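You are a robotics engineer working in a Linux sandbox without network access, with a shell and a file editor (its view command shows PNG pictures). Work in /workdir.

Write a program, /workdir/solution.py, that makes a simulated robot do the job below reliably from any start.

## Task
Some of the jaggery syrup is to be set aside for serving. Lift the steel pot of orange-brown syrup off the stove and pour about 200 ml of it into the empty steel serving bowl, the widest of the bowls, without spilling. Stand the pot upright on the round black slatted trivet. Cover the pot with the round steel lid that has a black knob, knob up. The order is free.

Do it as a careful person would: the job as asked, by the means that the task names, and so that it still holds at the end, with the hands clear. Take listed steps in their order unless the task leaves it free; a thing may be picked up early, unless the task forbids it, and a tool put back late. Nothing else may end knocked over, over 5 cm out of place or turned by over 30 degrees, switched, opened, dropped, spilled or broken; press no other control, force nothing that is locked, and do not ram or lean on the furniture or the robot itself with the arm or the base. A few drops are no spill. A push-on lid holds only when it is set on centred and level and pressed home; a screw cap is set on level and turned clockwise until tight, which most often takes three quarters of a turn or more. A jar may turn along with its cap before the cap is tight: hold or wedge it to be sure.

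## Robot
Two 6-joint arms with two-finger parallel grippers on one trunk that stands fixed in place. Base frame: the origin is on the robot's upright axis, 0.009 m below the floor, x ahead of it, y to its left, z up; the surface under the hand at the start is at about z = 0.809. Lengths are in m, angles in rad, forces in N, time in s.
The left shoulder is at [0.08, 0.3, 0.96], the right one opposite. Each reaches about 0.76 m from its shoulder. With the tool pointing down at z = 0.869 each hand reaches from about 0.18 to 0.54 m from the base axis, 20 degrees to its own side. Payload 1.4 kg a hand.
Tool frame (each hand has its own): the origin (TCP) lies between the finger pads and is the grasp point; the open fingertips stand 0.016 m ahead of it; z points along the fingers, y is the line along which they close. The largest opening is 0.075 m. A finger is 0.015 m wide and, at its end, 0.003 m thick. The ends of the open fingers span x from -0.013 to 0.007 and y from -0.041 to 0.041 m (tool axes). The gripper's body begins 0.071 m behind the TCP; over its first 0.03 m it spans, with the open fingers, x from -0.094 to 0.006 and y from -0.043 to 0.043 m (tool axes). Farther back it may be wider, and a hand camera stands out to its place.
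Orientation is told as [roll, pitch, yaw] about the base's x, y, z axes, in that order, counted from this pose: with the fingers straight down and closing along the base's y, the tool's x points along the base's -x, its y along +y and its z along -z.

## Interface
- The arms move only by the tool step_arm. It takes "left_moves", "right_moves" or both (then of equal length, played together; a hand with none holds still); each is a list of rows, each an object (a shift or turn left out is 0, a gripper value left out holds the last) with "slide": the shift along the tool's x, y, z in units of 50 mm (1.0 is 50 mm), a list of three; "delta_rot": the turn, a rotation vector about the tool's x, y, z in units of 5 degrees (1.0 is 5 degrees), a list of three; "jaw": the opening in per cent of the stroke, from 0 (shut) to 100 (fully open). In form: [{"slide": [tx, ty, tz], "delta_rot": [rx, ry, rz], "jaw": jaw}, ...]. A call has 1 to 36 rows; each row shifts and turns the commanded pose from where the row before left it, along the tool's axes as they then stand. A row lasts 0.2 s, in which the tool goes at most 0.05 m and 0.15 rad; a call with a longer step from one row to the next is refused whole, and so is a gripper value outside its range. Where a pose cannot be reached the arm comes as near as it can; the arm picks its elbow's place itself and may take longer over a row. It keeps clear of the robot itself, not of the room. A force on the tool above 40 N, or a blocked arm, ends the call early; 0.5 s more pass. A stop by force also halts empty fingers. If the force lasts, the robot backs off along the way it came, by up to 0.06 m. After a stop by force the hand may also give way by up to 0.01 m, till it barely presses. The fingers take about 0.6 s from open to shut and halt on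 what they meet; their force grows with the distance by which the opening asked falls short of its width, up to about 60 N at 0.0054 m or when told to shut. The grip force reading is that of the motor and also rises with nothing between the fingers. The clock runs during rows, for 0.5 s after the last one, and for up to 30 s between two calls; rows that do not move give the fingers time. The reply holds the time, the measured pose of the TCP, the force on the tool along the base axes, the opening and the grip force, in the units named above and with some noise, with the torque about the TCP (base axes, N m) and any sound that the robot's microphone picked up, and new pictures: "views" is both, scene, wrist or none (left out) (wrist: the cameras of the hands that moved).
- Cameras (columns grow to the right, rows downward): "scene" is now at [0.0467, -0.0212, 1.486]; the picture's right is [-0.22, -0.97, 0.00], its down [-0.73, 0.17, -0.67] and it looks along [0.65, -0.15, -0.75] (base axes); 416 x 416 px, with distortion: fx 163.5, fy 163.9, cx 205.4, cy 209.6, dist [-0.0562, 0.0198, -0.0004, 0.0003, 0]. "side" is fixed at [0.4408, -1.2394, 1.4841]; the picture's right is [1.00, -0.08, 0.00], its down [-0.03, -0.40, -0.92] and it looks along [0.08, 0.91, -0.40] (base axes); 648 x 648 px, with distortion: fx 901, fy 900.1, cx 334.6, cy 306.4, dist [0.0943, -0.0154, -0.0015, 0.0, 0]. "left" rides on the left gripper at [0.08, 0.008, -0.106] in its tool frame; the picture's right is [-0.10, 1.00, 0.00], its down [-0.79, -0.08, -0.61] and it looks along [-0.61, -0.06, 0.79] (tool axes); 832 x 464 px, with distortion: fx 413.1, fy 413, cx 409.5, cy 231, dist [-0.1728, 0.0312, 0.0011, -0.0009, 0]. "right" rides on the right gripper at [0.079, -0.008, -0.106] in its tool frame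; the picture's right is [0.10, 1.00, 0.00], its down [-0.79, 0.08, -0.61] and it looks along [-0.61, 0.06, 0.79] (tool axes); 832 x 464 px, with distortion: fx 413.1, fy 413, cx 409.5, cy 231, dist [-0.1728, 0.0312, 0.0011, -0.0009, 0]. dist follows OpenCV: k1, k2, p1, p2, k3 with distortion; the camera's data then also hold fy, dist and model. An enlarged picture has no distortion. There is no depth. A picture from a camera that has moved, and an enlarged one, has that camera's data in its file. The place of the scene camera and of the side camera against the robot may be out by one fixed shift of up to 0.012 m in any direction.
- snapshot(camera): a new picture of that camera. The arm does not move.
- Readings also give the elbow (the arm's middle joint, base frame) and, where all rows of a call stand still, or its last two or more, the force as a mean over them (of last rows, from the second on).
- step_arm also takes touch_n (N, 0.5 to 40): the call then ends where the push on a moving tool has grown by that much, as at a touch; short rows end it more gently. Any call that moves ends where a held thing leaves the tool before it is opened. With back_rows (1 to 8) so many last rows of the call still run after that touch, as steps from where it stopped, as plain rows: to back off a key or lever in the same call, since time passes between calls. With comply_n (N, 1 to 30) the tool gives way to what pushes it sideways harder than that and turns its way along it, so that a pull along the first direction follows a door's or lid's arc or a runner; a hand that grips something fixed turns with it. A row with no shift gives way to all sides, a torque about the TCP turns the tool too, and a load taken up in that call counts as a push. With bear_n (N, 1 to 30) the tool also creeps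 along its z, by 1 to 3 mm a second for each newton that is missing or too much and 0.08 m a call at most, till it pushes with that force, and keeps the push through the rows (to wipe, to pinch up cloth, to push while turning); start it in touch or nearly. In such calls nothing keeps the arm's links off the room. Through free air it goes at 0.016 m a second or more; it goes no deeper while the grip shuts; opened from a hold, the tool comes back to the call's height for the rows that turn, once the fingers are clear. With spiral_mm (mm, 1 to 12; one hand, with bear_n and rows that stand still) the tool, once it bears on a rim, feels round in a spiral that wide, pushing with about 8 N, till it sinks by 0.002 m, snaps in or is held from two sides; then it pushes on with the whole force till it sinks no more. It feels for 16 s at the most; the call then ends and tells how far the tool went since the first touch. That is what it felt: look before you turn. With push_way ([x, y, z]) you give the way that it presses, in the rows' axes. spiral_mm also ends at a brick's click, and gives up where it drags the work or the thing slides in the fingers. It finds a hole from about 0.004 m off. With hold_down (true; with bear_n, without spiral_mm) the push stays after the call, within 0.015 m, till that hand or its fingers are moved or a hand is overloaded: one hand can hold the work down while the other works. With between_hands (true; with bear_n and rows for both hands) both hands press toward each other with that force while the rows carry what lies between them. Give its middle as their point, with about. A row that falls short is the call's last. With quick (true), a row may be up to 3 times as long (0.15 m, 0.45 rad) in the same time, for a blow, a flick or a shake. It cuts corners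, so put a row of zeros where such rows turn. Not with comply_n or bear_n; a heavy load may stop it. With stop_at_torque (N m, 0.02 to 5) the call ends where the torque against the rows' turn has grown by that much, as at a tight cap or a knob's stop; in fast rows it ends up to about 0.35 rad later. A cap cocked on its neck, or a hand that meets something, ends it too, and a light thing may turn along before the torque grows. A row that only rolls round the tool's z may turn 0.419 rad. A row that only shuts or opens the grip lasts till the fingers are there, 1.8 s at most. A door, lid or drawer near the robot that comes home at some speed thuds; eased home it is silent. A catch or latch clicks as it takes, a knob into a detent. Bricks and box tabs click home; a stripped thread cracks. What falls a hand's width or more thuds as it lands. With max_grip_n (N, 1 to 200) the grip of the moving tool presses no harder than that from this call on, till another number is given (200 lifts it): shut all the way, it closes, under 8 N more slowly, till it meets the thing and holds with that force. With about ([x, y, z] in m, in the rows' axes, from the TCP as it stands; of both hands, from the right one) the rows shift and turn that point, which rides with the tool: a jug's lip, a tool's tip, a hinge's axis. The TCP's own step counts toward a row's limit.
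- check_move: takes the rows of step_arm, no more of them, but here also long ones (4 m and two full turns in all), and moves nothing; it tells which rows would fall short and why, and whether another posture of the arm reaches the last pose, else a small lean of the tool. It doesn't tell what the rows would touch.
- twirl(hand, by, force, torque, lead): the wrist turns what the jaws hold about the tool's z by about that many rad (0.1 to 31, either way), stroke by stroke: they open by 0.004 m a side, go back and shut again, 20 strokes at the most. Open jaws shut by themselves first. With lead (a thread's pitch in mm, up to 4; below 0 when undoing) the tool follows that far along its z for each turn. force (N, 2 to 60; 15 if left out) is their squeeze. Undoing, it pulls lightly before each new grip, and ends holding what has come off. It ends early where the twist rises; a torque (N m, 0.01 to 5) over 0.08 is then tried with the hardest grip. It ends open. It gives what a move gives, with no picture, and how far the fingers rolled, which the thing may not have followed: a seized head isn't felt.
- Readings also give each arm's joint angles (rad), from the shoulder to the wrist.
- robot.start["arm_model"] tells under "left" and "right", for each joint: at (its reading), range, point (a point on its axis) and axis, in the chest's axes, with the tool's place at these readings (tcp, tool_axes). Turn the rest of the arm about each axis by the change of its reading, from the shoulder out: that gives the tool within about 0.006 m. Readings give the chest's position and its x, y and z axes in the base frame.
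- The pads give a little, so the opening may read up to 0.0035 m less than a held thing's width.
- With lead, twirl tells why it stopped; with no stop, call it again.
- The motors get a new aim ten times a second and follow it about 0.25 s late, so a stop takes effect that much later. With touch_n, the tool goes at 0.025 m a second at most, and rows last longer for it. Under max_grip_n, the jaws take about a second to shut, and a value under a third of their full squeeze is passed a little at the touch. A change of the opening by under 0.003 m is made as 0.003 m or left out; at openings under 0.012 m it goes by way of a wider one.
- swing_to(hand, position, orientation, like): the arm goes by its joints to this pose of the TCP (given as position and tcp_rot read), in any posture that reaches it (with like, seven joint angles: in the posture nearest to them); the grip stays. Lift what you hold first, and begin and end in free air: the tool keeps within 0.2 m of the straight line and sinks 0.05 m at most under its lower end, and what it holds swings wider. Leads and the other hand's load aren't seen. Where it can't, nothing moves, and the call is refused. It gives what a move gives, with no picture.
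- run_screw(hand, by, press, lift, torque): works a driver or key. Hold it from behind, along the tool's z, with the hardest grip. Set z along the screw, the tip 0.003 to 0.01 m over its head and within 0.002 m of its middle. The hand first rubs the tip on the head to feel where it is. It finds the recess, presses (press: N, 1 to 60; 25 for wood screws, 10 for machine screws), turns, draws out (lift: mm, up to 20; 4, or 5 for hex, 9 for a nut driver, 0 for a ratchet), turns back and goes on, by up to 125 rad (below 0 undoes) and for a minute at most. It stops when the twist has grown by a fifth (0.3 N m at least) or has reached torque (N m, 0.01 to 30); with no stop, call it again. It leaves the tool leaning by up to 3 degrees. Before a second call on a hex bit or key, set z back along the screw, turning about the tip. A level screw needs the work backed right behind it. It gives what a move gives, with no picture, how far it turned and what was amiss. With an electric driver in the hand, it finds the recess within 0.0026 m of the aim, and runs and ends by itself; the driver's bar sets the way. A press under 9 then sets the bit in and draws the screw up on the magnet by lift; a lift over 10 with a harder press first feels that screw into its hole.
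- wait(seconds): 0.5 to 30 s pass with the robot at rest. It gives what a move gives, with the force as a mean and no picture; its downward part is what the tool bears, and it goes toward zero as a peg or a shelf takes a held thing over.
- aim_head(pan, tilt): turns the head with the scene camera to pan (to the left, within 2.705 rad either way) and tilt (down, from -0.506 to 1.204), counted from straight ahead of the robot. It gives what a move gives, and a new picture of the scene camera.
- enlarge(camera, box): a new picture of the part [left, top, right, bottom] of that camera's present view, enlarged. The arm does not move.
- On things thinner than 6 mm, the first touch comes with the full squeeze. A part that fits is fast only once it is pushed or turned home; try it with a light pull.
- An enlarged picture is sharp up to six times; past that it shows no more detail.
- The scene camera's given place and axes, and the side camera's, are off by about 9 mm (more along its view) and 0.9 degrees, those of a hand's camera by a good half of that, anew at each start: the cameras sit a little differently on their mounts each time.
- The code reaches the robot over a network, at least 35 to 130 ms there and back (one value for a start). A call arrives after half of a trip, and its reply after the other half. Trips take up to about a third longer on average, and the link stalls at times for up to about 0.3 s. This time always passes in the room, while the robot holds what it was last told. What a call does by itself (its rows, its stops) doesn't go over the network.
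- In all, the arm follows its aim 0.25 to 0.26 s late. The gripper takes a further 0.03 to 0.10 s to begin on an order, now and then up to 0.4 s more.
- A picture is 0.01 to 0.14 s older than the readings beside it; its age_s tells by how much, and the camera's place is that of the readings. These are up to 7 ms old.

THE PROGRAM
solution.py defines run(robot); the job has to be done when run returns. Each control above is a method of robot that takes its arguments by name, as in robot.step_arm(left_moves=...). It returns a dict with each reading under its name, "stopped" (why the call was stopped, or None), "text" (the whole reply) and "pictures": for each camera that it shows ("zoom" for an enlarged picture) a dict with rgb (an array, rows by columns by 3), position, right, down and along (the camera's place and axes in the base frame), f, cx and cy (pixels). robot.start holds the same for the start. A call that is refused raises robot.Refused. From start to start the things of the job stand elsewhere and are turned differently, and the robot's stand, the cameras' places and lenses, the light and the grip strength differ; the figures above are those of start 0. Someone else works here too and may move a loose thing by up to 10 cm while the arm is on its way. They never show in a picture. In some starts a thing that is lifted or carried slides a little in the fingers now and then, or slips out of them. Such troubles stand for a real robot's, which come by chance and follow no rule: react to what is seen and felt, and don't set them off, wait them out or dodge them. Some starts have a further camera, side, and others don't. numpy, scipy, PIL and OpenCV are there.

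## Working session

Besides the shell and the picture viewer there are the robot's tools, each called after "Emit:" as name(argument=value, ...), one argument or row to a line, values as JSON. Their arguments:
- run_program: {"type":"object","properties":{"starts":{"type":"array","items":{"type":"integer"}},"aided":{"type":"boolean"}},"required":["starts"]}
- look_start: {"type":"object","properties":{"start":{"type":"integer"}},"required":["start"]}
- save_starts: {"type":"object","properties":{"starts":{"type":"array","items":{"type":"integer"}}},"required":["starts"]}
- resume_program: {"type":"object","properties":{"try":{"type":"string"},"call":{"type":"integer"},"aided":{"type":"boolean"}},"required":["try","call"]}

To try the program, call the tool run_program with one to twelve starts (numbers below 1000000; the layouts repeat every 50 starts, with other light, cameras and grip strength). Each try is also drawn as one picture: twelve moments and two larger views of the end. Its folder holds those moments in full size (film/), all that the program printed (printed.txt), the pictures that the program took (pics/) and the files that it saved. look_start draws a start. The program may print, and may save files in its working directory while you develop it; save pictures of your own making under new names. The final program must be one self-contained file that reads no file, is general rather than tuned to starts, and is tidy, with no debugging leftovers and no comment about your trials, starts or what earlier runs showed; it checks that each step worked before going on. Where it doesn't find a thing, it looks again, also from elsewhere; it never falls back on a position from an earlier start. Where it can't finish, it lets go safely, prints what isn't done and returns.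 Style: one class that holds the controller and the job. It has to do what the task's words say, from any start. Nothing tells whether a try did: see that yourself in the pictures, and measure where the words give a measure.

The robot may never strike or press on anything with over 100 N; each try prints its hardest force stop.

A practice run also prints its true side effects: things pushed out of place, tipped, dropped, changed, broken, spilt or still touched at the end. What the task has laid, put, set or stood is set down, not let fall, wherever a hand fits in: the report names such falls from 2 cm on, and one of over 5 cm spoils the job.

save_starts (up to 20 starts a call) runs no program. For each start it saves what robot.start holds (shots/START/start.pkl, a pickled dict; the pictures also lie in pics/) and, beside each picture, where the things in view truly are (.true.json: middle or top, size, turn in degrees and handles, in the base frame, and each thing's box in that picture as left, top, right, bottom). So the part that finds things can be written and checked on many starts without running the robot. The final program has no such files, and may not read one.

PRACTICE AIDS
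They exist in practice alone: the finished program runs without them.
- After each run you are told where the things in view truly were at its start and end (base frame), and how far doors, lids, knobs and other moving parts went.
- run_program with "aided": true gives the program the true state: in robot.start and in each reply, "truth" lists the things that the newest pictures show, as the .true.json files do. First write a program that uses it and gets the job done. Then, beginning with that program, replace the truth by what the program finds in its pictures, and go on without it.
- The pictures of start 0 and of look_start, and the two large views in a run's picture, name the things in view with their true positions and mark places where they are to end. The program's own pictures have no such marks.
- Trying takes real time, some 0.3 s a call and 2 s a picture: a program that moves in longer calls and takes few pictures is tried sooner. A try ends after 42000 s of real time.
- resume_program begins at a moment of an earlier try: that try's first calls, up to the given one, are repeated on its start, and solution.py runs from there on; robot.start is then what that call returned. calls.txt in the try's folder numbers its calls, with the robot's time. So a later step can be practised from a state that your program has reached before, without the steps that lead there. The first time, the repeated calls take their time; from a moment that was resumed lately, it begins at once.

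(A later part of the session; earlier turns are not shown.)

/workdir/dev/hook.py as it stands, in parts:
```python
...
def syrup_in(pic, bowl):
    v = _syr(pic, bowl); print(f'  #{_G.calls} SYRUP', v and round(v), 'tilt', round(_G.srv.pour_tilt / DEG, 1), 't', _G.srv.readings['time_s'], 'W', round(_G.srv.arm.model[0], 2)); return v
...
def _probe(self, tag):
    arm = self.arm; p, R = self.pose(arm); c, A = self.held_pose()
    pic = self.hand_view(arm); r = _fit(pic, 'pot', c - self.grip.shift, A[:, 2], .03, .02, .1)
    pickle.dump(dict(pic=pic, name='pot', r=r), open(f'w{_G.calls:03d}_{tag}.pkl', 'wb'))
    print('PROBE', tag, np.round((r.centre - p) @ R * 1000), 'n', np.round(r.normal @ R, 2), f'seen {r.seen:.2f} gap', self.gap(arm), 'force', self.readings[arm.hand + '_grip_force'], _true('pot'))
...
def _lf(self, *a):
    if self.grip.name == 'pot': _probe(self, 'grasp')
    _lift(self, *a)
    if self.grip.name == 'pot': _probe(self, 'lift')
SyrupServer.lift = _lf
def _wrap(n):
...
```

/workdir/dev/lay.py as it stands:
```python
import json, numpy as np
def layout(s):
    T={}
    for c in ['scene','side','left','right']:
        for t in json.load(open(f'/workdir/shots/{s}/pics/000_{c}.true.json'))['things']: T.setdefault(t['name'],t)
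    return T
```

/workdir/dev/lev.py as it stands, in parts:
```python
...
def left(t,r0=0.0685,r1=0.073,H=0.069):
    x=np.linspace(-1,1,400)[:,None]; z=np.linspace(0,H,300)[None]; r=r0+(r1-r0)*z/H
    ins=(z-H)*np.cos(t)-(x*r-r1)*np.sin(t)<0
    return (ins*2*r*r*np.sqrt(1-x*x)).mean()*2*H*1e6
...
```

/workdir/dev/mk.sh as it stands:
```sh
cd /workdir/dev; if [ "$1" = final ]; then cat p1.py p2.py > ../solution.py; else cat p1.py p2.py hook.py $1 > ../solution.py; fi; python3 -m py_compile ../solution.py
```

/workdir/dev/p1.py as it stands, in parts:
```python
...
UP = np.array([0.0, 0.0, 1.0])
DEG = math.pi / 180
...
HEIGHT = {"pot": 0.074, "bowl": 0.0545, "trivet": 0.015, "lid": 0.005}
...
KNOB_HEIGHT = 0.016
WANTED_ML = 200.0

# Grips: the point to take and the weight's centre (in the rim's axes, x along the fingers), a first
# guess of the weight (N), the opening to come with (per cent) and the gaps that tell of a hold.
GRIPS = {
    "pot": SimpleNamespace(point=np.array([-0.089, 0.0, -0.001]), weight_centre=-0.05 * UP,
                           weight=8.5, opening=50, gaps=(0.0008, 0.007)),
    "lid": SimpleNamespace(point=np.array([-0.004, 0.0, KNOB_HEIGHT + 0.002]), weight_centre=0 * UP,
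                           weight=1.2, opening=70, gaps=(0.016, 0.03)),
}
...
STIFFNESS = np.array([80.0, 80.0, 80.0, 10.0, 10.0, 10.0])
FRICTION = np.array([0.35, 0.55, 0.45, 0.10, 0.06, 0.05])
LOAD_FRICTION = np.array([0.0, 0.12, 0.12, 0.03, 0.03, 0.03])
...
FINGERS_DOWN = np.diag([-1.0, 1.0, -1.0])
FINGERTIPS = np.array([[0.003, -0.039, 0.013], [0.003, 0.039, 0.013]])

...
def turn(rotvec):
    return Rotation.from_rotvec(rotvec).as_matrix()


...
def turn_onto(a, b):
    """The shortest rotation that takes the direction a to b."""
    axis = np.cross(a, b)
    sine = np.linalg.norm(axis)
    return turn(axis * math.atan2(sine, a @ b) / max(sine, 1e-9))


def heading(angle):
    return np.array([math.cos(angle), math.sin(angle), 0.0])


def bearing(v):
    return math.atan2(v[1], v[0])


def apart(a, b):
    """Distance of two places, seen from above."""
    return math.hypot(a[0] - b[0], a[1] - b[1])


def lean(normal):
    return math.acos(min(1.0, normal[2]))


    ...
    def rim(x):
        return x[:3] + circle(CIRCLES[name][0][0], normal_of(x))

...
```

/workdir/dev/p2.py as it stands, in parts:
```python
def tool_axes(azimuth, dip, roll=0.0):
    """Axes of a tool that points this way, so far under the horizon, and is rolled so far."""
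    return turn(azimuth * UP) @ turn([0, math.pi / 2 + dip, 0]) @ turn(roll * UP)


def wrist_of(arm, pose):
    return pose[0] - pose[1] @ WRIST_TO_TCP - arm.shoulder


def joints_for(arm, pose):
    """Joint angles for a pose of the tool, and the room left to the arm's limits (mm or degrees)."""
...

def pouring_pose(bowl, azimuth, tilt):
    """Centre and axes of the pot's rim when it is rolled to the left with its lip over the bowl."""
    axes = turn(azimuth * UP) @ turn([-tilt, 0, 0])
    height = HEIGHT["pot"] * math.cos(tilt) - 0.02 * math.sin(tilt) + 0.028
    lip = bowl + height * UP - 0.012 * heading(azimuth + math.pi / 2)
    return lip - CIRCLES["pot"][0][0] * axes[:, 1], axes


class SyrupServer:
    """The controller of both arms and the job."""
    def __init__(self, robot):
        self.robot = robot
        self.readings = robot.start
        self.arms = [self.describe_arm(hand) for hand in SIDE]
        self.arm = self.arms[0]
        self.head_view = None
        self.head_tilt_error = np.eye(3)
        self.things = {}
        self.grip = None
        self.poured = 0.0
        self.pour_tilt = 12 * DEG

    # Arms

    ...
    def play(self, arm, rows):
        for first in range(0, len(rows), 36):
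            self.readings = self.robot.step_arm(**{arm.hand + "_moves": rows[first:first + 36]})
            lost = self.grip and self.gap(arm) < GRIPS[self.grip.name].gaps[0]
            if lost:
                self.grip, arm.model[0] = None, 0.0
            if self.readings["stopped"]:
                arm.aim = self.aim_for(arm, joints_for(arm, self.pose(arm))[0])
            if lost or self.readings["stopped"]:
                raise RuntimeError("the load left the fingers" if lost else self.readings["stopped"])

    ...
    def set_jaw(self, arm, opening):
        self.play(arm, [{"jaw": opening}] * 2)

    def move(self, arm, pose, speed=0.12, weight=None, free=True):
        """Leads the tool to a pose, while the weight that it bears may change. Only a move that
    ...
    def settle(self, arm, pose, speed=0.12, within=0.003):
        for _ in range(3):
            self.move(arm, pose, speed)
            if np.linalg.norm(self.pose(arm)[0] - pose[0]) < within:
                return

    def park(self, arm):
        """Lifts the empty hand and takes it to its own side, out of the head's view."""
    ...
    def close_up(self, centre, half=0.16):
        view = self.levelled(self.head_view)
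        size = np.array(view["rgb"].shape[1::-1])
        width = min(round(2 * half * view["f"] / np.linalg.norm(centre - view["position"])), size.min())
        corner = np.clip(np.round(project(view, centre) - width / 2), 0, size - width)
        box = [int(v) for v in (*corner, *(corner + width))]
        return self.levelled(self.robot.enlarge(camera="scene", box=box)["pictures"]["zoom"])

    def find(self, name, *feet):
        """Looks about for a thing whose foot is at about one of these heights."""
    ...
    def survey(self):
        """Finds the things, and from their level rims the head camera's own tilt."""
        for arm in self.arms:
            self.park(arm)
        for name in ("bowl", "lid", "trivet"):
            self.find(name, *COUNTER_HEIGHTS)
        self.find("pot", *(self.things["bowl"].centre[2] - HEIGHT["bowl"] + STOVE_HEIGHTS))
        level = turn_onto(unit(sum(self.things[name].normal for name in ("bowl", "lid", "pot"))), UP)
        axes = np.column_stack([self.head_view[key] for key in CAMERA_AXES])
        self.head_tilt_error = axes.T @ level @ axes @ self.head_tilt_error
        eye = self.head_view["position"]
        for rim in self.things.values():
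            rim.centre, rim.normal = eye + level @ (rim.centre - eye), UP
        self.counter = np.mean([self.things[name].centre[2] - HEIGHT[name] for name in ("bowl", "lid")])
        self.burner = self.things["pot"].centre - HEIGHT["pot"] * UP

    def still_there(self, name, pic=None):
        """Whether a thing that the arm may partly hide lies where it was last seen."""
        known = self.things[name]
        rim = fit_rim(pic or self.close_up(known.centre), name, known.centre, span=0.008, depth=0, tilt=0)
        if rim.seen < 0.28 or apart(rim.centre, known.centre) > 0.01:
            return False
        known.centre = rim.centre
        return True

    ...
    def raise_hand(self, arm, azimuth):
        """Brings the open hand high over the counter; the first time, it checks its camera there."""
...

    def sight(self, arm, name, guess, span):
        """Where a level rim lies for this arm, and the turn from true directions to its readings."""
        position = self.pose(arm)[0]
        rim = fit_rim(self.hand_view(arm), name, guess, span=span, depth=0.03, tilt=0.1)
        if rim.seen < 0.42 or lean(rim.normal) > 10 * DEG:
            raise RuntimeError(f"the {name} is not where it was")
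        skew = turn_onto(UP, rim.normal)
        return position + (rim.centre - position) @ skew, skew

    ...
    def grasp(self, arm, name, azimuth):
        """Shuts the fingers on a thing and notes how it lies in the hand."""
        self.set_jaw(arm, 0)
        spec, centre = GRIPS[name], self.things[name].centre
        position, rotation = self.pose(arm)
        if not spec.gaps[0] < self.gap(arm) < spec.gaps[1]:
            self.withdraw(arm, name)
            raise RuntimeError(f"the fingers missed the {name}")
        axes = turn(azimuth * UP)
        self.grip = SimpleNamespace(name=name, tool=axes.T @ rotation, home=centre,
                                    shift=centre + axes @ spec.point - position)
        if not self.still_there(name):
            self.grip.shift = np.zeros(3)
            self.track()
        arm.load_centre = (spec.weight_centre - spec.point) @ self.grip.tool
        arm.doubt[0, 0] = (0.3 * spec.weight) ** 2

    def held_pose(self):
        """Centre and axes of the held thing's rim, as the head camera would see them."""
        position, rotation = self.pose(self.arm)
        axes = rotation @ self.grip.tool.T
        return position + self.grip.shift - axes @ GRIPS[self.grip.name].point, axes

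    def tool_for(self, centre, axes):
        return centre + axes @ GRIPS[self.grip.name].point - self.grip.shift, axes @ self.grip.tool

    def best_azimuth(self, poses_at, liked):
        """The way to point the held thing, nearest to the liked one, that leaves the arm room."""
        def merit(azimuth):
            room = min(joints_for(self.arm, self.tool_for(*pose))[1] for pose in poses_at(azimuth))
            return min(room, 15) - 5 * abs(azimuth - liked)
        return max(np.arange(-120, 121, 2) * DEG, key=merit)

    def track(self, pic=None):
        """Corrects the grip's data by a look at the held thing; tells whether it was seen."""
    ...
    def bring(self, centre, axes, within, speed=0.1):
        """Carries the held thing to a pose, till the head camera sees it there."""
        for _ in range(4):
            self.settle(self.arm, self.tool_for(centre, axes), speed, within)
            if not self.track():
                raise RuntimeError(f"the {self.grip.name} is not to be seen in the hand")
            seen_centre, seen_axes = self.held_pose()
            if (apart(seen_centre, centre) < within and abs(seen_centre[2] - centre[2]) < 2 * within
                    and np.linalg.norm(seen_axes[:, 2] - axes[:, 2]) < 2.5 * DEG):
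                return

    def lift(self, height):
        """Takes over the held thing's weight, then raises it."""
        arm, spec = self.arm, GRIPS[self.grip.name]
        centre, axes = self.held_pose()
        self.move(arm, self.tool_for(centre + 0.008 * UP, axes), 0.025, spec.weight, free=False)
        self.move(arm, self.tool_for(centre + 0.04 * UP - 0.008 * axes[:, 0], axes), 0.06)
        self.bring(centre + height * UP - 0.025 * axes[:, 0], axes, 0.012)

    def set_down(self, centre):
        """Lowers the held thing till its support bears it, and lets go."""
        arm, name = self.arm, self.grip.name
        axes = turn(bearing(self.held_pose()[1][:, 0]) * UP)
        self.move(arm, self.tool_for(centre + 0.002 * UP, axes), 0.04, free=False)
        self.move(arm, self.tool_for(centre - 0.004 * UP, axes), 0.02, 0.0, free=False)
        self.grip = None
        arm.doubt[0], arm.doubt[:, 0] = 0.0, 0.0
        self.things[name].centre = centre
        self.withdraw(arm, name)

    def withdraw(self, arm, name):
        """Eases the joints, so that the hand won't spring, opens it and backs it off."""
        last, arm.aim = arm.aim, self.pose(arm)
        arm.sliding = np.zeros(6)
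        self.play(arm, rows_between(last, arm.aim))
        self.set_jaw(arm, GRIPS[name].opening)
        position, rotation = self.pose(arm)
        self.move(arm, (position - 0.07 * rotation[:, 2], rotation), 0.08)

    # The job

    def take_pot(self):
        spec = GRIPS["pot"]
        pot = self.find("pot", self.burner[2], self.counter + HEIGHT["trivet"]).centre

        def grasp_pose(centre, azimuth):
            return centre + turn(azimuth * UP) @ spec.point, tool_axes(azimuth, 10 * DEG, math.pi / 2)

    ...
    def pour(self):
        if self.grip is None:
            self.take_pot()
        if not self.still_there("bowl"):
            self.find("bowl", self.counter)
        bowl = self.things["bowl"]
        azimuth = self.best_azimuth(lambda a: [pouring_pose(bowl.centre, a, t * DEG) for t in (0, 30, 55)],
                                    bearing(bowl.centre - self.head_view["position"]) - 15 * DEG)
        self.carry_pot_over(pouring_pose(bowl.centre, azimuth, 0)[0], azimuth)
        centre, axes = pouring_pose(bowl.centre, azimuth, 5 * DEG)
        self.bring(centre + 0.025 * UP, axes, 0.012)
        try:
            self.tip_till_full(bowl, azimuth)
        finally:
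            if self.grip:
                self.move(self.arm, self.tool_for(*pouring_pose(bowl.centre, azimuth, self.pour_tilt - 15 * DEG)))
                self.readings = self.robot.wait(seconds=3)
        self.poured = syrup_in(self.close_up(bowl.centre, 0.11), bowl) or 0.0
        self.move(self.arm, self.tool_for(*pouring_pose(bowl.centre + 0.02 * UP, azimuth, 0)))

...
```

View /tmp/m.png

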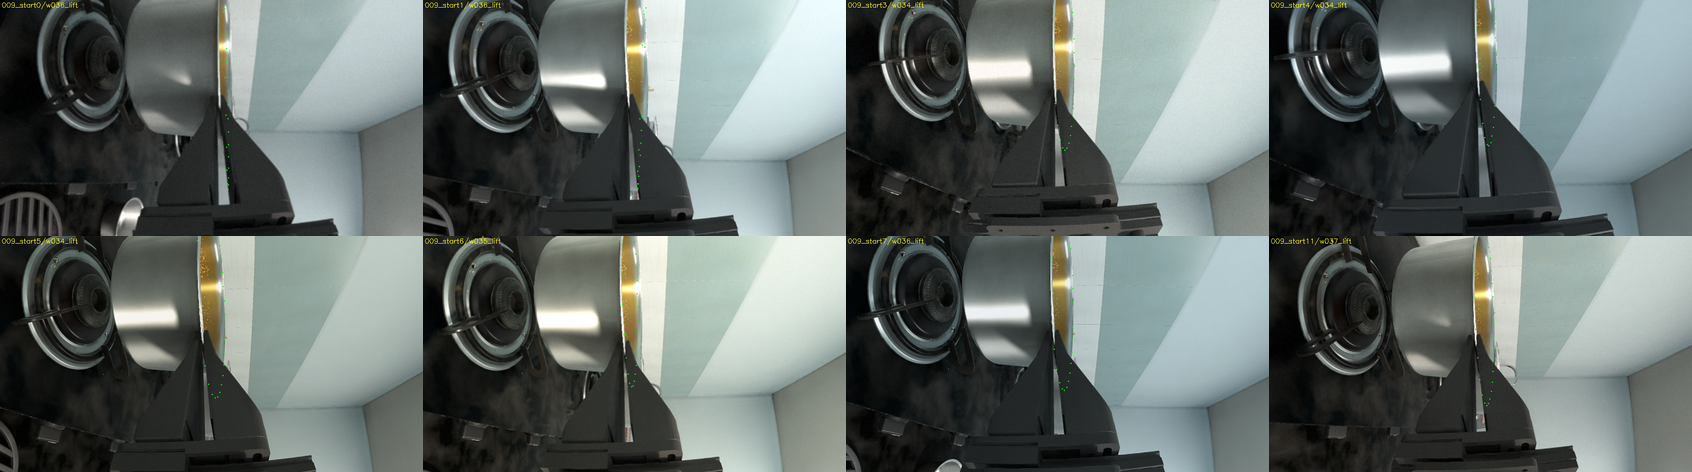

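```bash
cd /workdir/dev; python3 - <<'EOF'
s=open('p2.py').read()
s=s.replace('''            if lost:
                self.grip, arm.model[0] = None, 0.0
''','''            if lost:
                self.forget_load()
''')
s=s.replace('''        self.grip = None
        arm.doubt[0], arm.doubt[:, 0] = 0.0, 0.0
        self.things[name].centre = centre
        self.withdraw(arm, name)
''','''        self.forget_load()
        self.withdraw(arm, name)

    def forget_load(self):
        self.grip = None
        self.arm.model[0] = self.arm.doubt[0] = self.arm.doubt[:, 0] = 0.0
''')
s=s.replace('''                    and np.linalg.norm(seen_axes[:, 2] - axes[:, 2]) < 2.5 * DEG):
                return
''','''                    and np.linalg.norm(seen_axes[:, 2] - axes[:, 2]) < 2.5 * DEG):
                return
        if np.linalg.norm(seen_centre - centre) > within + 0.015:
            raise RuntimeError(f"the {self.grip.name} does not come to its place")
''')
s=s.replace("self.pour_tilt = 12 * DEG","self.pour_tilt = 15 * DEG")
s=s.replace('''        self.things = {}
''','''        self.things = {}
        self.counter_height = self.burner = None
''').replace("self.counter =","self.counter_height =")
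s=s[:s.index('    # The job')]+'''    # The pot

    def take_pot(self):
        """Pinches the pot's flange, with the fingertips right up to its wall, and lifts it."""
        pot = self.find("pot", self.burner[2], self.counter_height + HEIGHT["trivet"]).centre

        def merit(option):
            arm, azimuth = option
            room = min(joints_for(arm, pot_grasp(pot - back * heading(azimuth), azimuth))[1] for back in (0.02, 0.08))
            suits = arm.hand == "left" and room > 0
            return min(room, 35) + 40 * suits - abs(azimuth - bearing(pot - arm.shoulder))

        self.arm, azimuth = max(((arm, a * DEG) for arm in self.arms for a in range(-90, 91, 2)), key=merit)
        arm = self.arm
        self.raise_hand(arm, bearing(pot - arm.shoulder))
        position, rotation = pot_grasp(pot, azimuth)
        self.move(arm, (position + rotation @ [0.04, 0, -0.08] + 0.05 * UP, rotation), 0.2)
        centre, skew = self.sight(arm, "pot", pot)
        position, rotation = pot_grasp(centre, azimuth)
        self.set_jaw(arm, GRIPS["pot"].opening)
        self.settle(arm, (position - 0.035 * rotation[:, 2], skew @ rotation))
        if not self.still_there("pot"):
            raise RuntimeError("the pot is not where it was")
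        self.move(arm, (position, skew @ rotation), 0.06, free=False)
        self.set_jaw(arm, 16)
        self.move(arm, (position + 0.007 * heading(azimuth), skew @ rotation), 0.04, free=False)
        self.grasp(arm, "pot", azimuth)
        self.lift(0.05)

    def carry_pot_over(self, place, azimuth):
        """Carries the pot level, higher than the stove and all that lies on the counter."""
        height = self.burner[2] + HEIGHT["pot"] + 0.045
        centre, axes = self.held_pose()
        self.move(self.arm, self.tool_for(np.r_[centre[:2], height], turn(bearing(axes[:, 0]) * UP)))
        self.bring(np.r_[place[:2], height], turn(azimuth * UP), 0.015)

    def hold_pot_clear(self):
        """Has the pot in hand before the stove, where it hides neither bowl nor trivet."""
        if self.grip is None:
            self.take_pot()
        azimuth = bearing(self.burner - self.arm.shoulder)
        self.carry_pot_over(self.burner - 0.17 * heading(azimuth), azimuth)

    def pour(self):
        """Pours, and tops up till a clear look at the bowl shows enough."""
        for _ in range(4):
            self.hold_pot_clear()
            if not self.still_there("bowl", least=0.6):
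                self.find("bowl", self.counter_height)
            bowl = self.things["bowl"]
            self.poured = syrup_in(self.close_up(bowl.centre, 0.11), bowl) or self.poured
            if self.poured > 0.92 * WANTED_ML:
                return
            azimuth = self.best_azimuth(lambda a: [pouring_pose(bowl.centre, a, t * DEG) for t in (0, 30, 55)],
                                        bearing(bowl.centre - self.head_view["position"]) - 10 * DEG)
            self.carry_pot_over(pouring_pose(bowl.centre, azimuth, 0)[0], azimuth)
            self.bring(*pouring_pose(bowl.centre + 0.025 * UP, azimuth, 5 * DEG), 0.012)
            try:
                self.tip_till_full(bowl, azimuth)
            finally:
                if self.grip:
                    self.tip_back(bowl, azimuth)
        raise RuntimeError("the bowl does not fill")

    def tip_till_full(self, bowl, azimuth):
        """Tips the pot by ever smaller steps. While no level shows, the weight lost stands in for it."""
        full_weight = self.arm.model[0] + SYRUP_N_PER_ML * self.poured
        while self.poured < WANTED_ML - 4:
            if self.pour_tilt > 75 * DEG:
                raise RuntimeError("no more syrup comes")
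            centre, axes = pouring_pose(bowl.centre, azimuth, self.pour_tilt)
            self.move(self.arm, self.tool_for(centre, axes), 0.08)
            self.readings = self.robot.wait(seconds=1.0)
            pic = self.close_up(0.6 * centre + 0.4 * bowl.centre, 0.18)
            if not self.still_there("bowl", pic):
                raise RuntimeError("the bowl is not where it was")
            self.track(pic)
            weighed = (full_weight - self.arm.model[0]) / SYRUP_N_PER_ML
            self.poured = syrup_in(pic, bowl) or max(self.poured, weighed)
            self.pour_tilt += np.clip((WANTED_ML - self.poured - 20) / 50, 0.3, 2.0) * DEG

    def tip_back(self, bowl, azimuth):
        """Ends the flow, lets the lip drip off over the bowl, and levels the pot."""
        self.pour_tilt -= 2 * DEG
        self.move(self.arm, self.tool_for(*pouring_pose(bowl.centre, azimuth, 0.6 * self.pour_tilt)))
        self.readings = self.robot.wait(seconds=4)
        self.move(self.arm, self.tool_for(*pouring_pose(bowl.centre + 0.02 * UP, azimuth, 0)))

    def stand_pot(self):
        self.hold_pot_clear()
        trivet = self.find("trivet", self.counter_height).centre
        azimuth = self.best_azimuth(
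            lambda a: [(trivet + up * UP - back * heading(a), turn(a * UP))
                       for up, back in ((0.07, 0), (0.25, 0), (0.08, 0.07))],
            bearing(trivet - self.arm.shoulder))
        self.carry_pot_over(trivet, azimuth)
        self.bring(trivet + (HEIGHT["pot"] + 0.07) * UP, turn(azimuth * UP), 0.015)
        if not self.still_there("trivet", least=0.2):
            raise RuntimeError("the trivet is not where it was")
        self.bring(trivet + (HEIGHT["pot"] + 0.02) * UP, turn(azimuth * UP), 0.005)
        self.set_down(trivet + HEIGHT["pot"] * UP)
        self.park(self.arm)
        pot = self.find("pot", trivet[2])
        if (apart(pot.centre, trivet) > 0.02 or lean(pot.normal) > 3 * DEG
                or pot.centre[2] < trivet[2] + HEIGHT["pot"] - 0.6 * HEIGHT["trivet"]):
            raise RuntimeError("the pot does not stand well on the trivet")

    # The lid

    def take_lid(self, pot):
        """Takes the lid by its knob, as steeply as the arm can both here and over the pot."""
        lid = self.find("lid", self.counter_height, pot[2]).centre

        def merit(option):
            arm, dip = option
            poses = [lid_grasp(at + 0.04 * UP, bearing(at - arm.shoulder), dip) for at in (lid, pot)]
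            camera_room = 1000 * (apart(poses[0][0] + poses[0][1] @ HAND_CAMERA, pot) - 0.115)
            return min(*(joints_for(arm, pose)[1] for pose in poses), camera_room, 10) + 3 * (arm.hand == "left") + dip

        self.arm, dip = max(((arm, dip * DEG) for arm in self.arms for dip in range(45, 61)), key=merit)
        arm, azimuth = self.arm, bearing(lid - self.arm.shoulder)
        self.raise_hand(arm, azimuth)
        centre, skew = lid, np.eye(3)
        for height in (0.08, 0.04):
            position, rotation = lid_grasp(centre, azimuth, dip)
            self.move(arm, (position + height * UP - 0.015 * heading(azimuth), skew @ rotation), 0.15)
            centre, skew = self.sight(arm, "lid", centre)
        position, rotation = lid_grasp(centre, azimuth, dip)
        self.set_jaw(arm, GRIPS["lid"].opening)
        self.move(arm, (position, skew @ rotation), 0.06, free=False)
        self.grasp(arm, "lid", azimuth)
        self.lift(max(0.045, pot[2] + 0.045 - lid[2]))

    def cover_pot(self):
        pot = self.things["pot"]
        if self.grip is None:
            self.take_lid(pot.centre)
        axes = turn(bearing(pot.centre - self.arm.shoulder) * UP)
        self.bring(pot.centre + 0.045 * UP + [-0.03, 0.17, 0], axes, 0.015)
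        if not self.still_there("pot", least=0.45):
            pot = self.find("pot", pot.centre[2] - HEIGHT["pot"])
        self.bring(pot.centre + 0.04 * UP, axes, 0.01)
        self.bring(pot.centre + 0.017 * UP, axes, 0.0025)
        self.set_down(pot.centre + 0.001 * UP)
        self.park(self.arm)
        lid = self.find("lid", self.counter_height, pot.centre[2])
        if apart(lid.centre, pot.centre) > 0.007 or lean(lid.normal) > 2 * DEG:
            raise RuntimeError("the lid does not sit well on the pot")

    # The job

    def attempt(self, step, tries):
        """Runs a step till it works; gives the last trouble if it never does."""
        trouble = None
        for _ in range(tries):
            try:
                if trouble and self.grip is None:
                    self.park(self.arm)
                step()
                return None
            except (RuntimeError, self.robot.Refused) as error:
                trouble = str(error)
        return trouble

    def give_up(self):
        """Puts what is held back where it was taken, and clears the hand."""
        if self.grip:
            home, axes = self.grip.home
            centre = self.held_pose()[0]
            height = max(centre[2], self.burner[2] + HEIGHT[self.grip.name] + 0.045)
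            for place in (centre, home):
                self.settle(self.arm, self.tool_for(np.r_[place[:2], height], axes))
                self.track()
            self.settle(self.arm, self.tool_for(home + 0.025 * UP, axes))
            self.set_down(home)
        self.park(self.arm)

    def run(self):
        steps = {"find the things": self.survey, "pour the syrup": self.pour,
                 "stand the pot on the trivet": self.stand_pot, "cover the pot": self.cover_pot}
        for done, step in enumerate(steps.values()):
            trouble = self.attempt(step, 5)
            if trouble:
                self.attempt(self.give_up, 2)
                print(f"Not done, as {trouble}: {', '.join(list(steps)[done:])}.")
                return
        print(f"Done: about {self.poured:.0f} ml are in the bowl, and the covered pot stands on the trivet.")


def run(robot):
    SyrupServer(robot).run()
'''
s=s.replace("home=centre,","home=(centre, axes),")
s=s.replace("def sight(self, arm, name, guess, span):","def sight(self, arm, name, guess):").replace("guess, span=span, depth=0.03","guess, span=0.045, depth=0.03")
s=s.replace("def still_there(self, name, pic=None):","def still_there(self, name, pic=None, least=0.3):").replace("rim.seen < 0.28 or apart(rim.centre, known.centre) > 0.01","rim.seen < least or apart(rim.centre, known.centre) > 0.012")
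s=s.replace('''def pouring_pose(''','''def pot_grasp(centre, azimuth):
    """The tool lies along the sloping flange, with its camera to the left."""
    return centre + turn(azimuth * UP) @ GRIPS["pot"].point, tool_axes(azimuth, 10 * DEG, math.pi / 2)


def lid_grasp(centre, azimuth, dip):
    return centre + turn(azimuth * UP) @ GRIPS["lid"].point, tool_axes(azimuth, dip)


def pouring_pose(''')
open('p2.py','w').write(s)
s=open('p1.py').read()
s=s.replace("WANTED_ML = 200.0\n","WANTED_ML = 200.0\nSYRUP_N_PER_ML = 0.011\n").replace("weight=1.2","weight=1.7")
s=s.replace("FINGERTIPS =","HAND_CAMERA = np.array([0.08, 0.0, -0.106])\nFINGERTIPS =")
s=s.replace("[0.35, 0.55, 0.45, 0.10, 0.06, 0.05]","[0.35, 0.8, 0.5, 0.08, 0.045, 0.04]")
open('p1.py','w').write(s)
h=open('hook.py').read()
h=h.replace("    if self.grip.name == 'pot': _probe(self, 'lift')\n","")
open('hook.py','w').write(h)
EOF
sh mk.sh; cat > sumr.py <<'EOF'
import sys,re,glob
for d in sys.argv[1:]:
    L=open(d+'/log.txt').read().split('\n'); print('==',d.split('/')[-1],'|',[l for l in L if l[:4] in('Done','Not ')])
    ph=''; seen={}; sy=[]; yaw=[]
    for l in L:
        if l.startswith('>> ') and l.split()[1] in('survey','take_pot','pour','stand_pot','cover_pot','carry_pot_over','lift'): ph=l.split()[1][:5] if l.split()[1]!='carry_pot_over' or ph!='stand' else ph
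        m=re.search(r'fit (\w+).*seen ([\d.]+)',l)
        if m: seen.setdefault(ph+':'+m[1],[]).append(float(m[2]))
        m=re.search(r'SYRUP (\w+) tilt ([\d.]+).*W ([\d.]+)',l)
        if m and m[1]!='None': sy.append(m[1]); last=m[2],m[3]
        m=re.search(r'fit pot.*tilt (\d+) yaw (-?\d+)',l)
        if m and int(m[1])>10: yaw.append(int(m[2]))
        if l.startswith('XX') or '!!' in l or 'Error' in l: print('  ',l[:170])
        if 'PROBE' in l or 'offset None' in l: print('  ',l[:80])
    print('   syrup',' '.join(sy),sy and last,'yawjump',max([b-a for a,b in zip(yaw,yaw[1:])] or [0]))
    print('   seen',' '.join(f'{k}={min(v):.2f}' for k,v in seen.items()))
EOF
```

```text
(no output)
```

Emit:
run_program(
  starts=[1,2],
  aided=true,
)

```text
start 1: the program ran to its end; ended at 236 s after 159 calls; force stops 0; side effects: none; picture: runs/010_start1/film.png
truly, at the start (base frame, m): steel pot middle [0.759, -0.069, 0.987], turned -92.0 degrees; steel serving bowl middle [0.397, -0.246, 0.832], turned 14.0 degrees; trivet middle [0.512, -0.059, 0.813], turned 75.0 degrees; steel pot lid middle [0.403, 0.19, 0.818], turned 20.0 degrees; rear burner knob middle [0.602, -0.288, 0.86], turned to 0.0 degrees (shut 0.0, open 170.0); wire strainer middle [0.617, 0.299, 0.829], turned -89.0 degrees; left burner knob middle [0.608, -0.123, 0.86], turned to 0.0 degrees (shut 0.0, open 170.0); pot tongs middle [0.714, 0.2, 0.81], turned -84.0 degrees; tongs arm middle [0.733, 0.187, 0.812], turned to 9.0 degrees (shut 0.0, open 32.0); small steel bowl middle [0.769, 0.436, 0.824], turned -92.0 degrees; pan support middle [0.742, -0.519, 0.929], turned -92.0 degrees; small steel bowl middle [0.82, 0.314, 0.824], turned -92.0 degrees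; burner head middle [0.759, -0.069, 0.923], turned -92.0 degrees; pan support middle [0.761, -0.071, 0.929], turned -92.0 degrees; pressure cooker middle [0.716, -0.576, 1.008], turned -114.0 degrees
truly, at the end (base frame, m): steel pot middle [0.514, -0.064, 0.857], turned -90.0 degrees; steel serving bowl middle [0.397, -0.246, 0.832], turned 14.0 degrees; trivet middle [0.512, -0.059, 0.813], turned 75.0 degrees; steel pot lid middle [0.514, -0.065, 0.904], turned -1.0 degrees
truly, parts that move: rear burner knob turns from 0 (shut) to 170 (open) degrees: 0 at the start, 0 to 0 on the way, 0 at the end; left burner knob turns from 0 (shut) to 170 (open) degrees: 0 at the start, 0 to 0 on the way, 0 at the end; tongs arm turns from 0 (shut) to 32 (open) degrees: 9 at the start, 9 to 9 on the way, 9 at the end; right burner knob turns from 0 (shut) to 170 (open) degrees: 0 at the start, 0 to 0 on the way, 0 at the end; left vessel cupboard door turns from 0 (shut) to 108 (open) degrees: 0 at the start, 0 to 0 on the way, 0 at the end
Done: about 195 ml are in the bowl, and the covered pot stands on the trivet.

start 2: the program ran to its end; ended at 285 s after 176 calls; force stops 0; side effects: none; picture: runs/010_start2/film.png
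truly, at the start (base frame, m): steel pot middle [0.781, 0.081, 0.987], turned -87.0 degrees; steel serving bowl middle [0.441, -0.152, 0.832], turned -23.0 degrees; trivet middle [0.545, 0.074, 0.812], turned -144.0 degrees; steel pot lid middle [0.48, 0.284, 0.818], turned -87.0 degrees; right burner knob middle [0.654, -0.317, 0.86], turned to 0.0 degrees (shut 0.0, open 170.0); wire strainer middle [0.604, 0.434, 0.829], turned -84.0 degrees; rear burner knob middle [0.644, -0.152, 0.86], turned to 0.0 degrees (shut 0.0, open 170.0); pot tongs middle [0.711, 0.344, 0.81], turned -79.0 degrees; tongs arm middle [0.73, 0.333, 0.812], turned to 9.0 degrees (shut 0.0, open 32.0); left burner knob middle [0.635, 0.012, 0.86], turned to 0.0 degrees (shut 0.0, open 170.0); pan support middle [0.806, -0.368, 0.929], turned -87.0 degrees; burner head middle [0.806, -0.368, 0.922], turned -87.0 degrees; pressure cooker middle [0.786, -0.429, 1.008], turned -109.0 degrees; burner head middle [0.781, 0.081, 0.922], turned -87.0 degrees; pan support middle [0.782, 0.079, 0.929], turned -87.0 degrees; small steel bowl middle [0.805, 0.468, 0.824], turned -87.0 degrees
truly, at the end (base frame, m): steel pot middle [0.55, 0.071, 0.863], turned -85.0 degrees; steel serving bowl middle [0.441, -0.152, 0.832], turned -23.0 degrees; trivet middle [0.545, 0.074, 0.812], turned -144.0 degrees; steel pot lid middle [0.48, 0.284, 0.818], turned -87.0 degrees
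truly, parts that move: right burner knob turns from 0 (shut) to 170 (open) degrees: 0 at the start, 0 to 0 on the way, 0 at the end; rear burner knob turns from 0 (shut) to 170 (open) degrees: 0 at the start, 0 to 0 on the way, 0 at the end; tongs arm turns from 0 (shut) to 32 (open) degrees: 9 at the start, 9 to 9 on the way, 9 at the end; left burner knob turns from 0 (shut) to 170 (open) degrees: 0 at the start, 0 to 0 on the way, 0 at the end
XX stand_pot RuntimeError('the pot is not where it was')
XX take_pot RuntimeError('the pot is not where it was')
XX stand_pot RuntimeError('the pot is not where it was')
XX take_pot RuntimeError('the pot is not where it was')
XX stand_pot RuntimeError('the pot is not where it was')
XX take_pot RuntimeError('the pot is not where it was')
XX stand_pot RuntimeError('the pot is not where it was')
Not done, as the pot is not where it was: stand the pot on the trivet, cover the pot.
```

```bash
cd /workdir; python3 dev/sumr.py runs/010_*
```

```text
== 010_start1 | ['Done: about 195 ml are in the bowl, and the covered pot stands on the trivet.']
   PROBE grasp [-4 13 87] n [-0.05 0.99 -0.14] seen 0.23 gap 0.0026 force 51.2 TRUE
   syrup 56 82 116 154 166 171 174 193 198 195 ('36.3', '5.08') yawjump 1
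   seen surve:bowl=0.99 surve:lid=1.00 surve:trivet=0.33 surve:pot=0.79 take_:pot=0.46 lift:pot=0.66 carry:pot=0.64 carry:bowl=0.72 stand:pot=0.84 stand:trivet=0.36 cover:lid=0.62 lift:lid=0.71
== 010_start2 | ['Not done, as the pot is not where it was: stand the pot on the trivet, cover the pot.']
   PROBE grasp [3 13 89] n [-0.01 0.99 -0.14] seen 0.39 gap 0.0026 force 52.2 TRUE 
   XX stand_pot RuntimeError('the pot does not stand well on the trivet')
   XX take_pot RuntimeError('the pot is not where it was')
   XX stand_pot RuntimeError('the pot is not where it was')
   XX take_pot RuntimeError('the pot is not where it was')
   XX stand_pot RuntimeError('the pot is not where it was')
   XX take_pot RuntimeError('the pot is not where it was')
   XX stand_pot RuntimeError('the pot is not where it was')
   XX take_pot RuntimeError('the pot is not where it was')
   XX stand_pot RuntimeError('the pot is not where it was')
   syrup 47 92 115 142 154 166 184 186 193 193 204 207 ('37.1', '5.26') yawjump 1
   seen surve:bowl=0.96 surve:lid=1.00 surve:trivet=0.93 surve:pot=0.82 take_:pot=0.26 lift:pot=0.63 carry:pot=0.79 carry:bowl=0.67 stand:pot=0.84 stand:trivet=0.36
```

```bash
cd /workdir; ls -l --time-style=full-iso runs/010_start2/*.pkl runs/010_start2/pics | awk '{print $7,$9}' | sed -n '1p;20p;40p;70p;100p;140p'; head -3 runs/010_start2/calls.txt | cut -c1-200; sed -n '/>> stand_pot/,$p' runs/010_start2/log.txt | cut -c1-190 | sed -n '8,42p'; grep "fit trivet" runs/010_start1/log.txt | cut -c1-170
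```

```text
01:54:08.758812080 runs/010_start2/f006_bowl.pkl
02:00:55.358721582 runs/010_start2/f052_pot.pkl
02:23:00.126433799 runs/010_start2/f082_pot.pkl
02:44:37.206026832 runs/010_start2/f160_pot.pkl
00:00:00.000000000 012_scene.png
00:00:00.000000000 069_zoom.png
1 2.0 s step_arm
2 3.8 s swing_to
3 5.8 s step_arm
>> carry_pot_over # 114 [np.float64(0.10471975511965978)]
    #115 mv l t159.3 to [0.535 0.155 1.065] room 27 err [-0 0 1] dq [0 -0.1 0 -0.2 0.1 0.1] s [-1 0 1 -1 -1 1] W 5.6 F [-1.3, 0.1, -5.1] gap 0.0026
    #116 mv l t164.0 to [0.46 0.062 1.065] room 19 err [-2 0 -0] dq [0.1 -0.3 0.9 -1.3 -0.1 -0.7] s [1 1 -1 1 1 1] W 5.2 F [-2.1, 4.5, -5.1] gap 0.0026
  #117 fit pot [0.529 0.0745 1.0538] d [-4 3 2] n [-1 0.3] lean 1.0 seen 0.90 TRUE [0.541, 0.078, 1.034] tilt 1 yaw -86.0 [0.994, 1.073]
    #118 mv l t167.0 to [0.464 0.059 0.957] room 19 err [1 0 -0] dq [-0.1 -0 -0.3 0.6 0.1 0.7] s [-1 1 1 -1 -1 1] W 5.9 F [-0.1, -0.5, -2.2] gap 0.0026
  #119 fit pot [0.5339 0.0697 0.9451] d [-1 -2 0] n [0 0.5] lean 0.5 seen 0.84 TRUE [0.545, 0.073, 0.925] tilt 1 yaw -86.0 [0.887, 0.963]
  #120 fit trivet [0.5346 0.0713 0.801] d [0 0 0] n [0 -0] lean 0.0 seen 0.36 TRUE [0.545, 0.074, 0.812] tilt 0 yaw -144.0 [0.805, 0.82]
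    #121 mv l t169.5 to [0.465 0.061 0.907] room 16 err [-1 0 0] dq [0.1 -0.4 0.2 0.6 0.2 0.3] s [-1 1 1 -1 -1 -1] W 5.9 F [-0.7, -0.3, -3.3] gap 0.0026
  #122 fit pot [0.5333 0.0718 0.8956] d [0 0 0] n [0.3 -0.1] lean 0.4 seen 0.85 TRUE [0.545, 0.075, 0.875] tilt 0 yaw -86.0 [0.837, 0.913]
>> set_down # 122 []
    #123 mv l t172.5 to [0.465 0.06 0.888] room 12 err [3 -4 10] dq [0 -0.5 -0.8 -1.3 0.1 -0.5] s [-1 1 -1 -1 -1 -1] W 5.9 F [-3.2, 3.0, -2.6] gap 0.0026
    #124 mv l t178.1 to [0.465 0.06 0.882] room 11 err [3 -3 8] dq [-0.1 0.1 -0.4 -3 -0.1 -1.3] s [-1 1 1 1 -1 1] W 0.0 F [-1.1, -0.3, 0.7] gap 0.0026
>> withdraw # 124 ['pot']
    #127 mv l t183.8 to [0.398 0.051 0.9] room 9 err [1 -0 2] dq [-0.1 0.1 -0.2 -0.6 0 -0.8] s [1 -1 1 1 1 1] W 0.0 F [2.0, -1.6, -3.2] gap 0.0376
>> park # 127 []
    #128 mv l t186.0 to [0.37 0.048 1] room 6 err [1 -1 0] dq [-0.1 0.4 -0.3 -0.3 0.1 -0.4] s [1 -1 -1 1 1 1] W 0.0 F [1.2, 0.5, -3.2] gap 0.0376
  #131 fit pot [0.5344 0.0673 0.8838] d [-14 -3 9] n [-5 -0.4] lean 5.0 seen 0.85 TRUE [0.55, 0.071, 0.863] tilt 5 yaw -85.0 [0.818, 0.908]
XX stand_pot RuntimeError('the pot does not stand well on the trivet')
>> park # 131 []
>> stand_pot # 132 []
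>> take_pot # 132 []
  #134 fit pot [0.5343 0.0673 0.8841] d [-8 -3 6] n [-4.9 -0.4] lean 4.9 seen 0.85 TRUE [0.55, 0.071, 0.863] tilt 5 yaw -85.0 [0.818, 0.908]
    #136 mv l t201.6 to [0.491 0.088 1.15] room 56 err [-0 -2 -2] dq [0.2 0.5 -0.6 0.7 -0.1 0.1] s [1 1 -1 -1 -1 1] W 0.0 F [-3.1, 1.8, -2.7] gap 0.0746
    #137 mv l t205.8 to [0.365 0.101 0.947] room 15 err [-0 2 2] dq [-0.2 -0.7 0.1 0.7 0.1 0.1] s [1 1 1 -1 1 -1] W 0.0 F [0.3, 0.6, 2.8] gap 0.0746
  #138 fit pot [0.5482 0.0695 0.89] d [14 2 6] n [-3.9 1.4] lean 4.2 seen 0.87 TRUE [0.55, 0.071, 0.863] tilt 5 yaw -85.0 [0.818, 0.908]
    #140 mv l t209.8 to [0.42 0.067 0.882] room -3 err [-0 0 1] dq [0 -0.2 -0 0.1 0.3 0.1] s [-1 1 -1 -1 -1 -1] W 0.0 F [-2.5, 2.2, 4.2] gap 0.0376
  #141 fit pot [0.5381 0.0677 0.8841] d [4 0 0] n [-0 0] lean 0.0 seen 0.28 TRUE [0.55, 0.071, 0.863] tilt 5 yaw -85.0 [0.818, 0.908]
XX take_pot RuntimeError('the pot is not where it was')
XX stand_pot RuntimeError('the pot is not where it was')
>> park # 141 []
    #142 mv l t212.2 to [0.39 0.066 1] room 14 err [-0 1 -1] dq [-0.1 0.1 0.4 -0.8 -0.2 -0.5] s [1 -1 -1 1 1 1] W 0.0 F [-0.2, 2.3, -1.6] gap 0.0376
>> stand_pot # 143 []
>> take_pot # 143 []
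  #145 fit pot [0.5342 0.0673 0.8841] d [-8 -3 6] n [-4.9 -0.5] lean 4.9 seen 0.85 TRUE [0.55, 0.071, 0.863] tilt 5 yaw -85.0 [0.818, 0.908]
    #147 mv l t225.2 to [0.491 0.088 1.15] room 56 err [5 -2 -0] dq [-0 0.7 -0 -1.3 0.3 -0.1] s [1 1 -1 -1 1 1] W 0.0 F [-1.9, 2.8, -0.1] gap 0.0746
  #10 fit trivet [0.7057 0.4097 0.7768] d [2 4 -13] n [2.5 2.6] lean 3.7 seen 0.33 TRUE [0.512, -0.059, 0.813] tilt 0 yaw 75.0 [0.805, 0.82]
  #11 fit trivet [0.5252 -0.069 0.8371] d [7 -1 -3] n [-1.4 0.4] lean 1.4 seen 0.93 TRUE [0.512, -0.059, 0.813] tilt 0 yaw 75.0 [0.805, 0.82]
  #109 fit trivet [0.4587 -0.2997 0.7424] d [43 -34 -82] n [0.1 -0] lean 0.1 seen 0.97 TRUE [0.512, -0.059, 0.813] tilt 0 yaw 75.0 [0.805, 0.82]
  #110 fit trivet [0.506 -0.0631 0.8233] d [-6 -1 -1] n [0.2 -0.2] lean 0.3 seen 0.92 TRUE [0.512, -0.059, 0.813] tilt 0 yaw 75.0 [0.805, 0.82]
  #116 fit trivet [0.5061 -0.0632 0.8233] d [0 -0 -0] n [0 0] lean 0.0 seen 0.36 TRUE [0.512, -0.059, 0.813] tilt 0 yaw 75.0 [0.805, 0.82]
```

View /workdir/runs/010_start2/film.png

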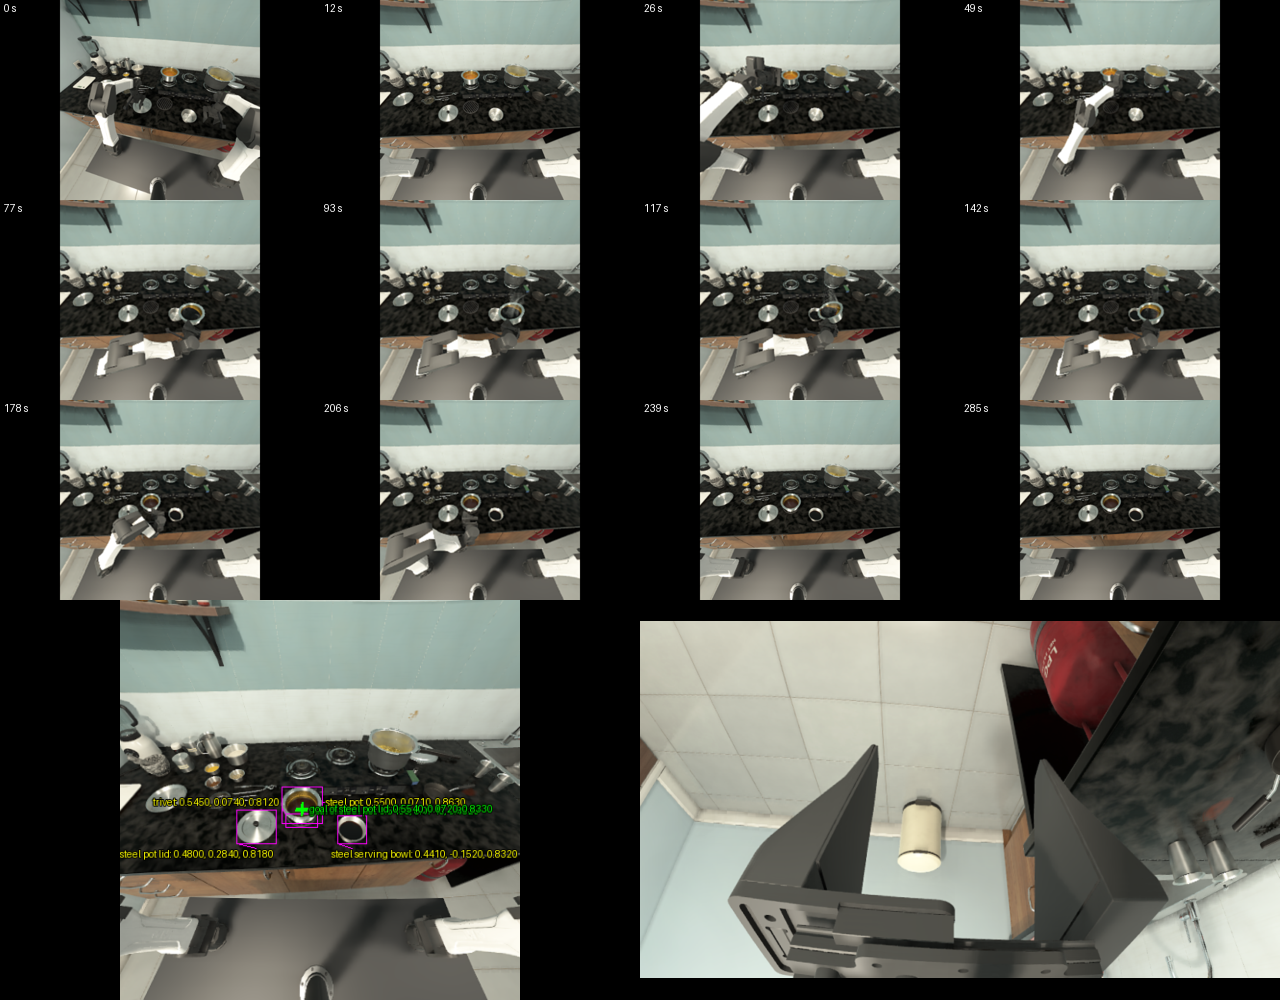

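```bash
cd /workdir/dev; python3 -c "
from lay import *
o=[]
for s in range(30):
    T=layout(s); p=np.array(T['steel pot']['centre']); t=np.array(T['trivet']['centre']); b=np.array(T['steel serving bowl']['centre']); a=np.radians(T['steel pot']['yaw']+90); n=np.array([np.cos(a),np.sin(a),0])
    o.append((round((p-t)@n,3),round((p-t)[0],3),s,round((p-b)@n,3)))
print([tuple(map(float,x)) for x in sorted(o)[:8]]); print(sorted((float(x[3]),x[2]) for x in o)[:6])
"
python3 - <<'EOF'
s=open('p2.py').read()
s=s.replace("name, known.centre, span=0.008, depth=0, tilt=0)","name, known.centre, known.normal, 0.008, 0, 0)")
s=s.replace('''        axes = turn(azimuth * UP)
        self.grip = Simple''','''        axes = turn_onto(UP, self.things[name].normal) @ turn(azimuth * UP)
        self.grip = Simple''')
s=s.replace('''0.025, spec.weight, free=False)
''','''0.025, spec.weight, free=False)
        axes = upright(axes)
''')
s=s.replace("turn(bearing(self.held_pose()[1][:, 0]) * UP)","upright(self.held_pose()[1])").replace("turn(bearing(axes[:, 0]) * UP)))","upright(axes)))")
s=s.replace('''def wrist_of(''','''def upright(axes):
    return turn(bearing(axes[:, 0]) * UP)


def wrist_of(''')
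s=s.replace("self.pour_tilt = 15 * DEG","self.pour_tilt = 0.0\n        self.stove_distance = STOVE_DISTANCE")
s=s.replace('''        while self.poured < WANTED_ML - 4:
''','''        self.pour_tilt = max(self.pour_tilt, np.interp(self.arm.model[0], *SAFE_TILTS) * DEG)
        while self.poured < WANTED_ML - 5:
''')
s=s.replace('''            self.readings = self.robot.wait(seconds=1.0)
''','')
s=s.replace("np.clip((WANTED_ML - self.poured - 20) / 50, 0.3, 2.0)","np.clip((WANTED_ML - self.poured - 10) / 70, 0.4, 2.0)")
s=s.replace("wait(seconds=4)","wait(seconds=3)")
old=s[s.index("    def stand_pot"):s.index("    # The lid")]
s=s.replace(old,'''    def stand_pot(self):
        """Sets the pot on the trivet, a little to the front where its flange would catch on the stove."""
        self.hold_pot_clear()
        trivet = self.find("trivet", self.counter_height).centre
        place = trivet + HEIGHT["pot"] * UP
        place[0] = np.clip(self.burner[0] - self.stove_distance, place[0] - 0.02, place[0])
        azimuth = self.best_azimuth(
            lambda a: [(place + off, turn(a * UP)) for off in (0, 0.18 * UP, -0.07 * heading(a))],
            bearing(place - self.arm.shoulder))
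        self.carry_pot_over(place, azimuth)
        self.bring(place + 0.07 * UP, turn(azimuth * UP), 0.015)
        if not self.still_there("trivet", least=0.2):
            raise RuntimeError("the trivet is not where it was")
        self.bring(place + 0.025 * UP, turn(azimuth * UP), 0.005)
        self.set_down(place)
        self.park(self.arm)
        pot = self.find("pot", trivet[2])
        if apart(pot.centre, place) > 0.015 or lean(pot.normal) > 2.5 * DEG or pot.centre[2] < place[2] - 0.009:
            self.stove_distance += 0.008
            raise RuntimeError("the pot does not stand well on the trivet")

''')
open('p2.py','w').write(s)
s=open('p1.py').read()
s=s.replace("SYRUP_N_PER_ML = 0.011\n","SYRUP_N_PER_ML = 0.012\n# Weights of the pot (N), and the tilts (degrees) at which it is not yet pouring.\nSAFE_TILTS = (6.0, 8.5, 13.0), (35.0, 25.0, 4.0)\n# How far before its burner the pot's middle has to be for the flange to pass the stove's edge.\nSTOVE_DISTANCE = 0.249\n")
open('p1.py','w').write(s)
open('nopour.py','w').write('''
def _nop(self, bowl, azimuth): self.poured = 200.0; self.pour_tilt = 5 * DEG
SyrupServer.tip_till_full = _nop
''')
EOF
sh mk.sh nopour.py
```

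```text
[(0.225, 0.225, 5.0, 0.239), (0.231, 0.23, 28.0, 0.302), (0.233, 0.229, 19.0, 0.252), (0.234, 0.233, 27.0, 0.287), (0.236, 0.236, 2.0, 0.352), (0.245, 0.245, 0.0, 0.253), (0.247, 0.247, 1.0, 0.356), (0.258, 0.259, 14.0, 0.235)]
[(0.232, 15), (0.235, 14), (0.239, 5), (0.247, 22), (0.252, 19), (0.253, 0)]
```

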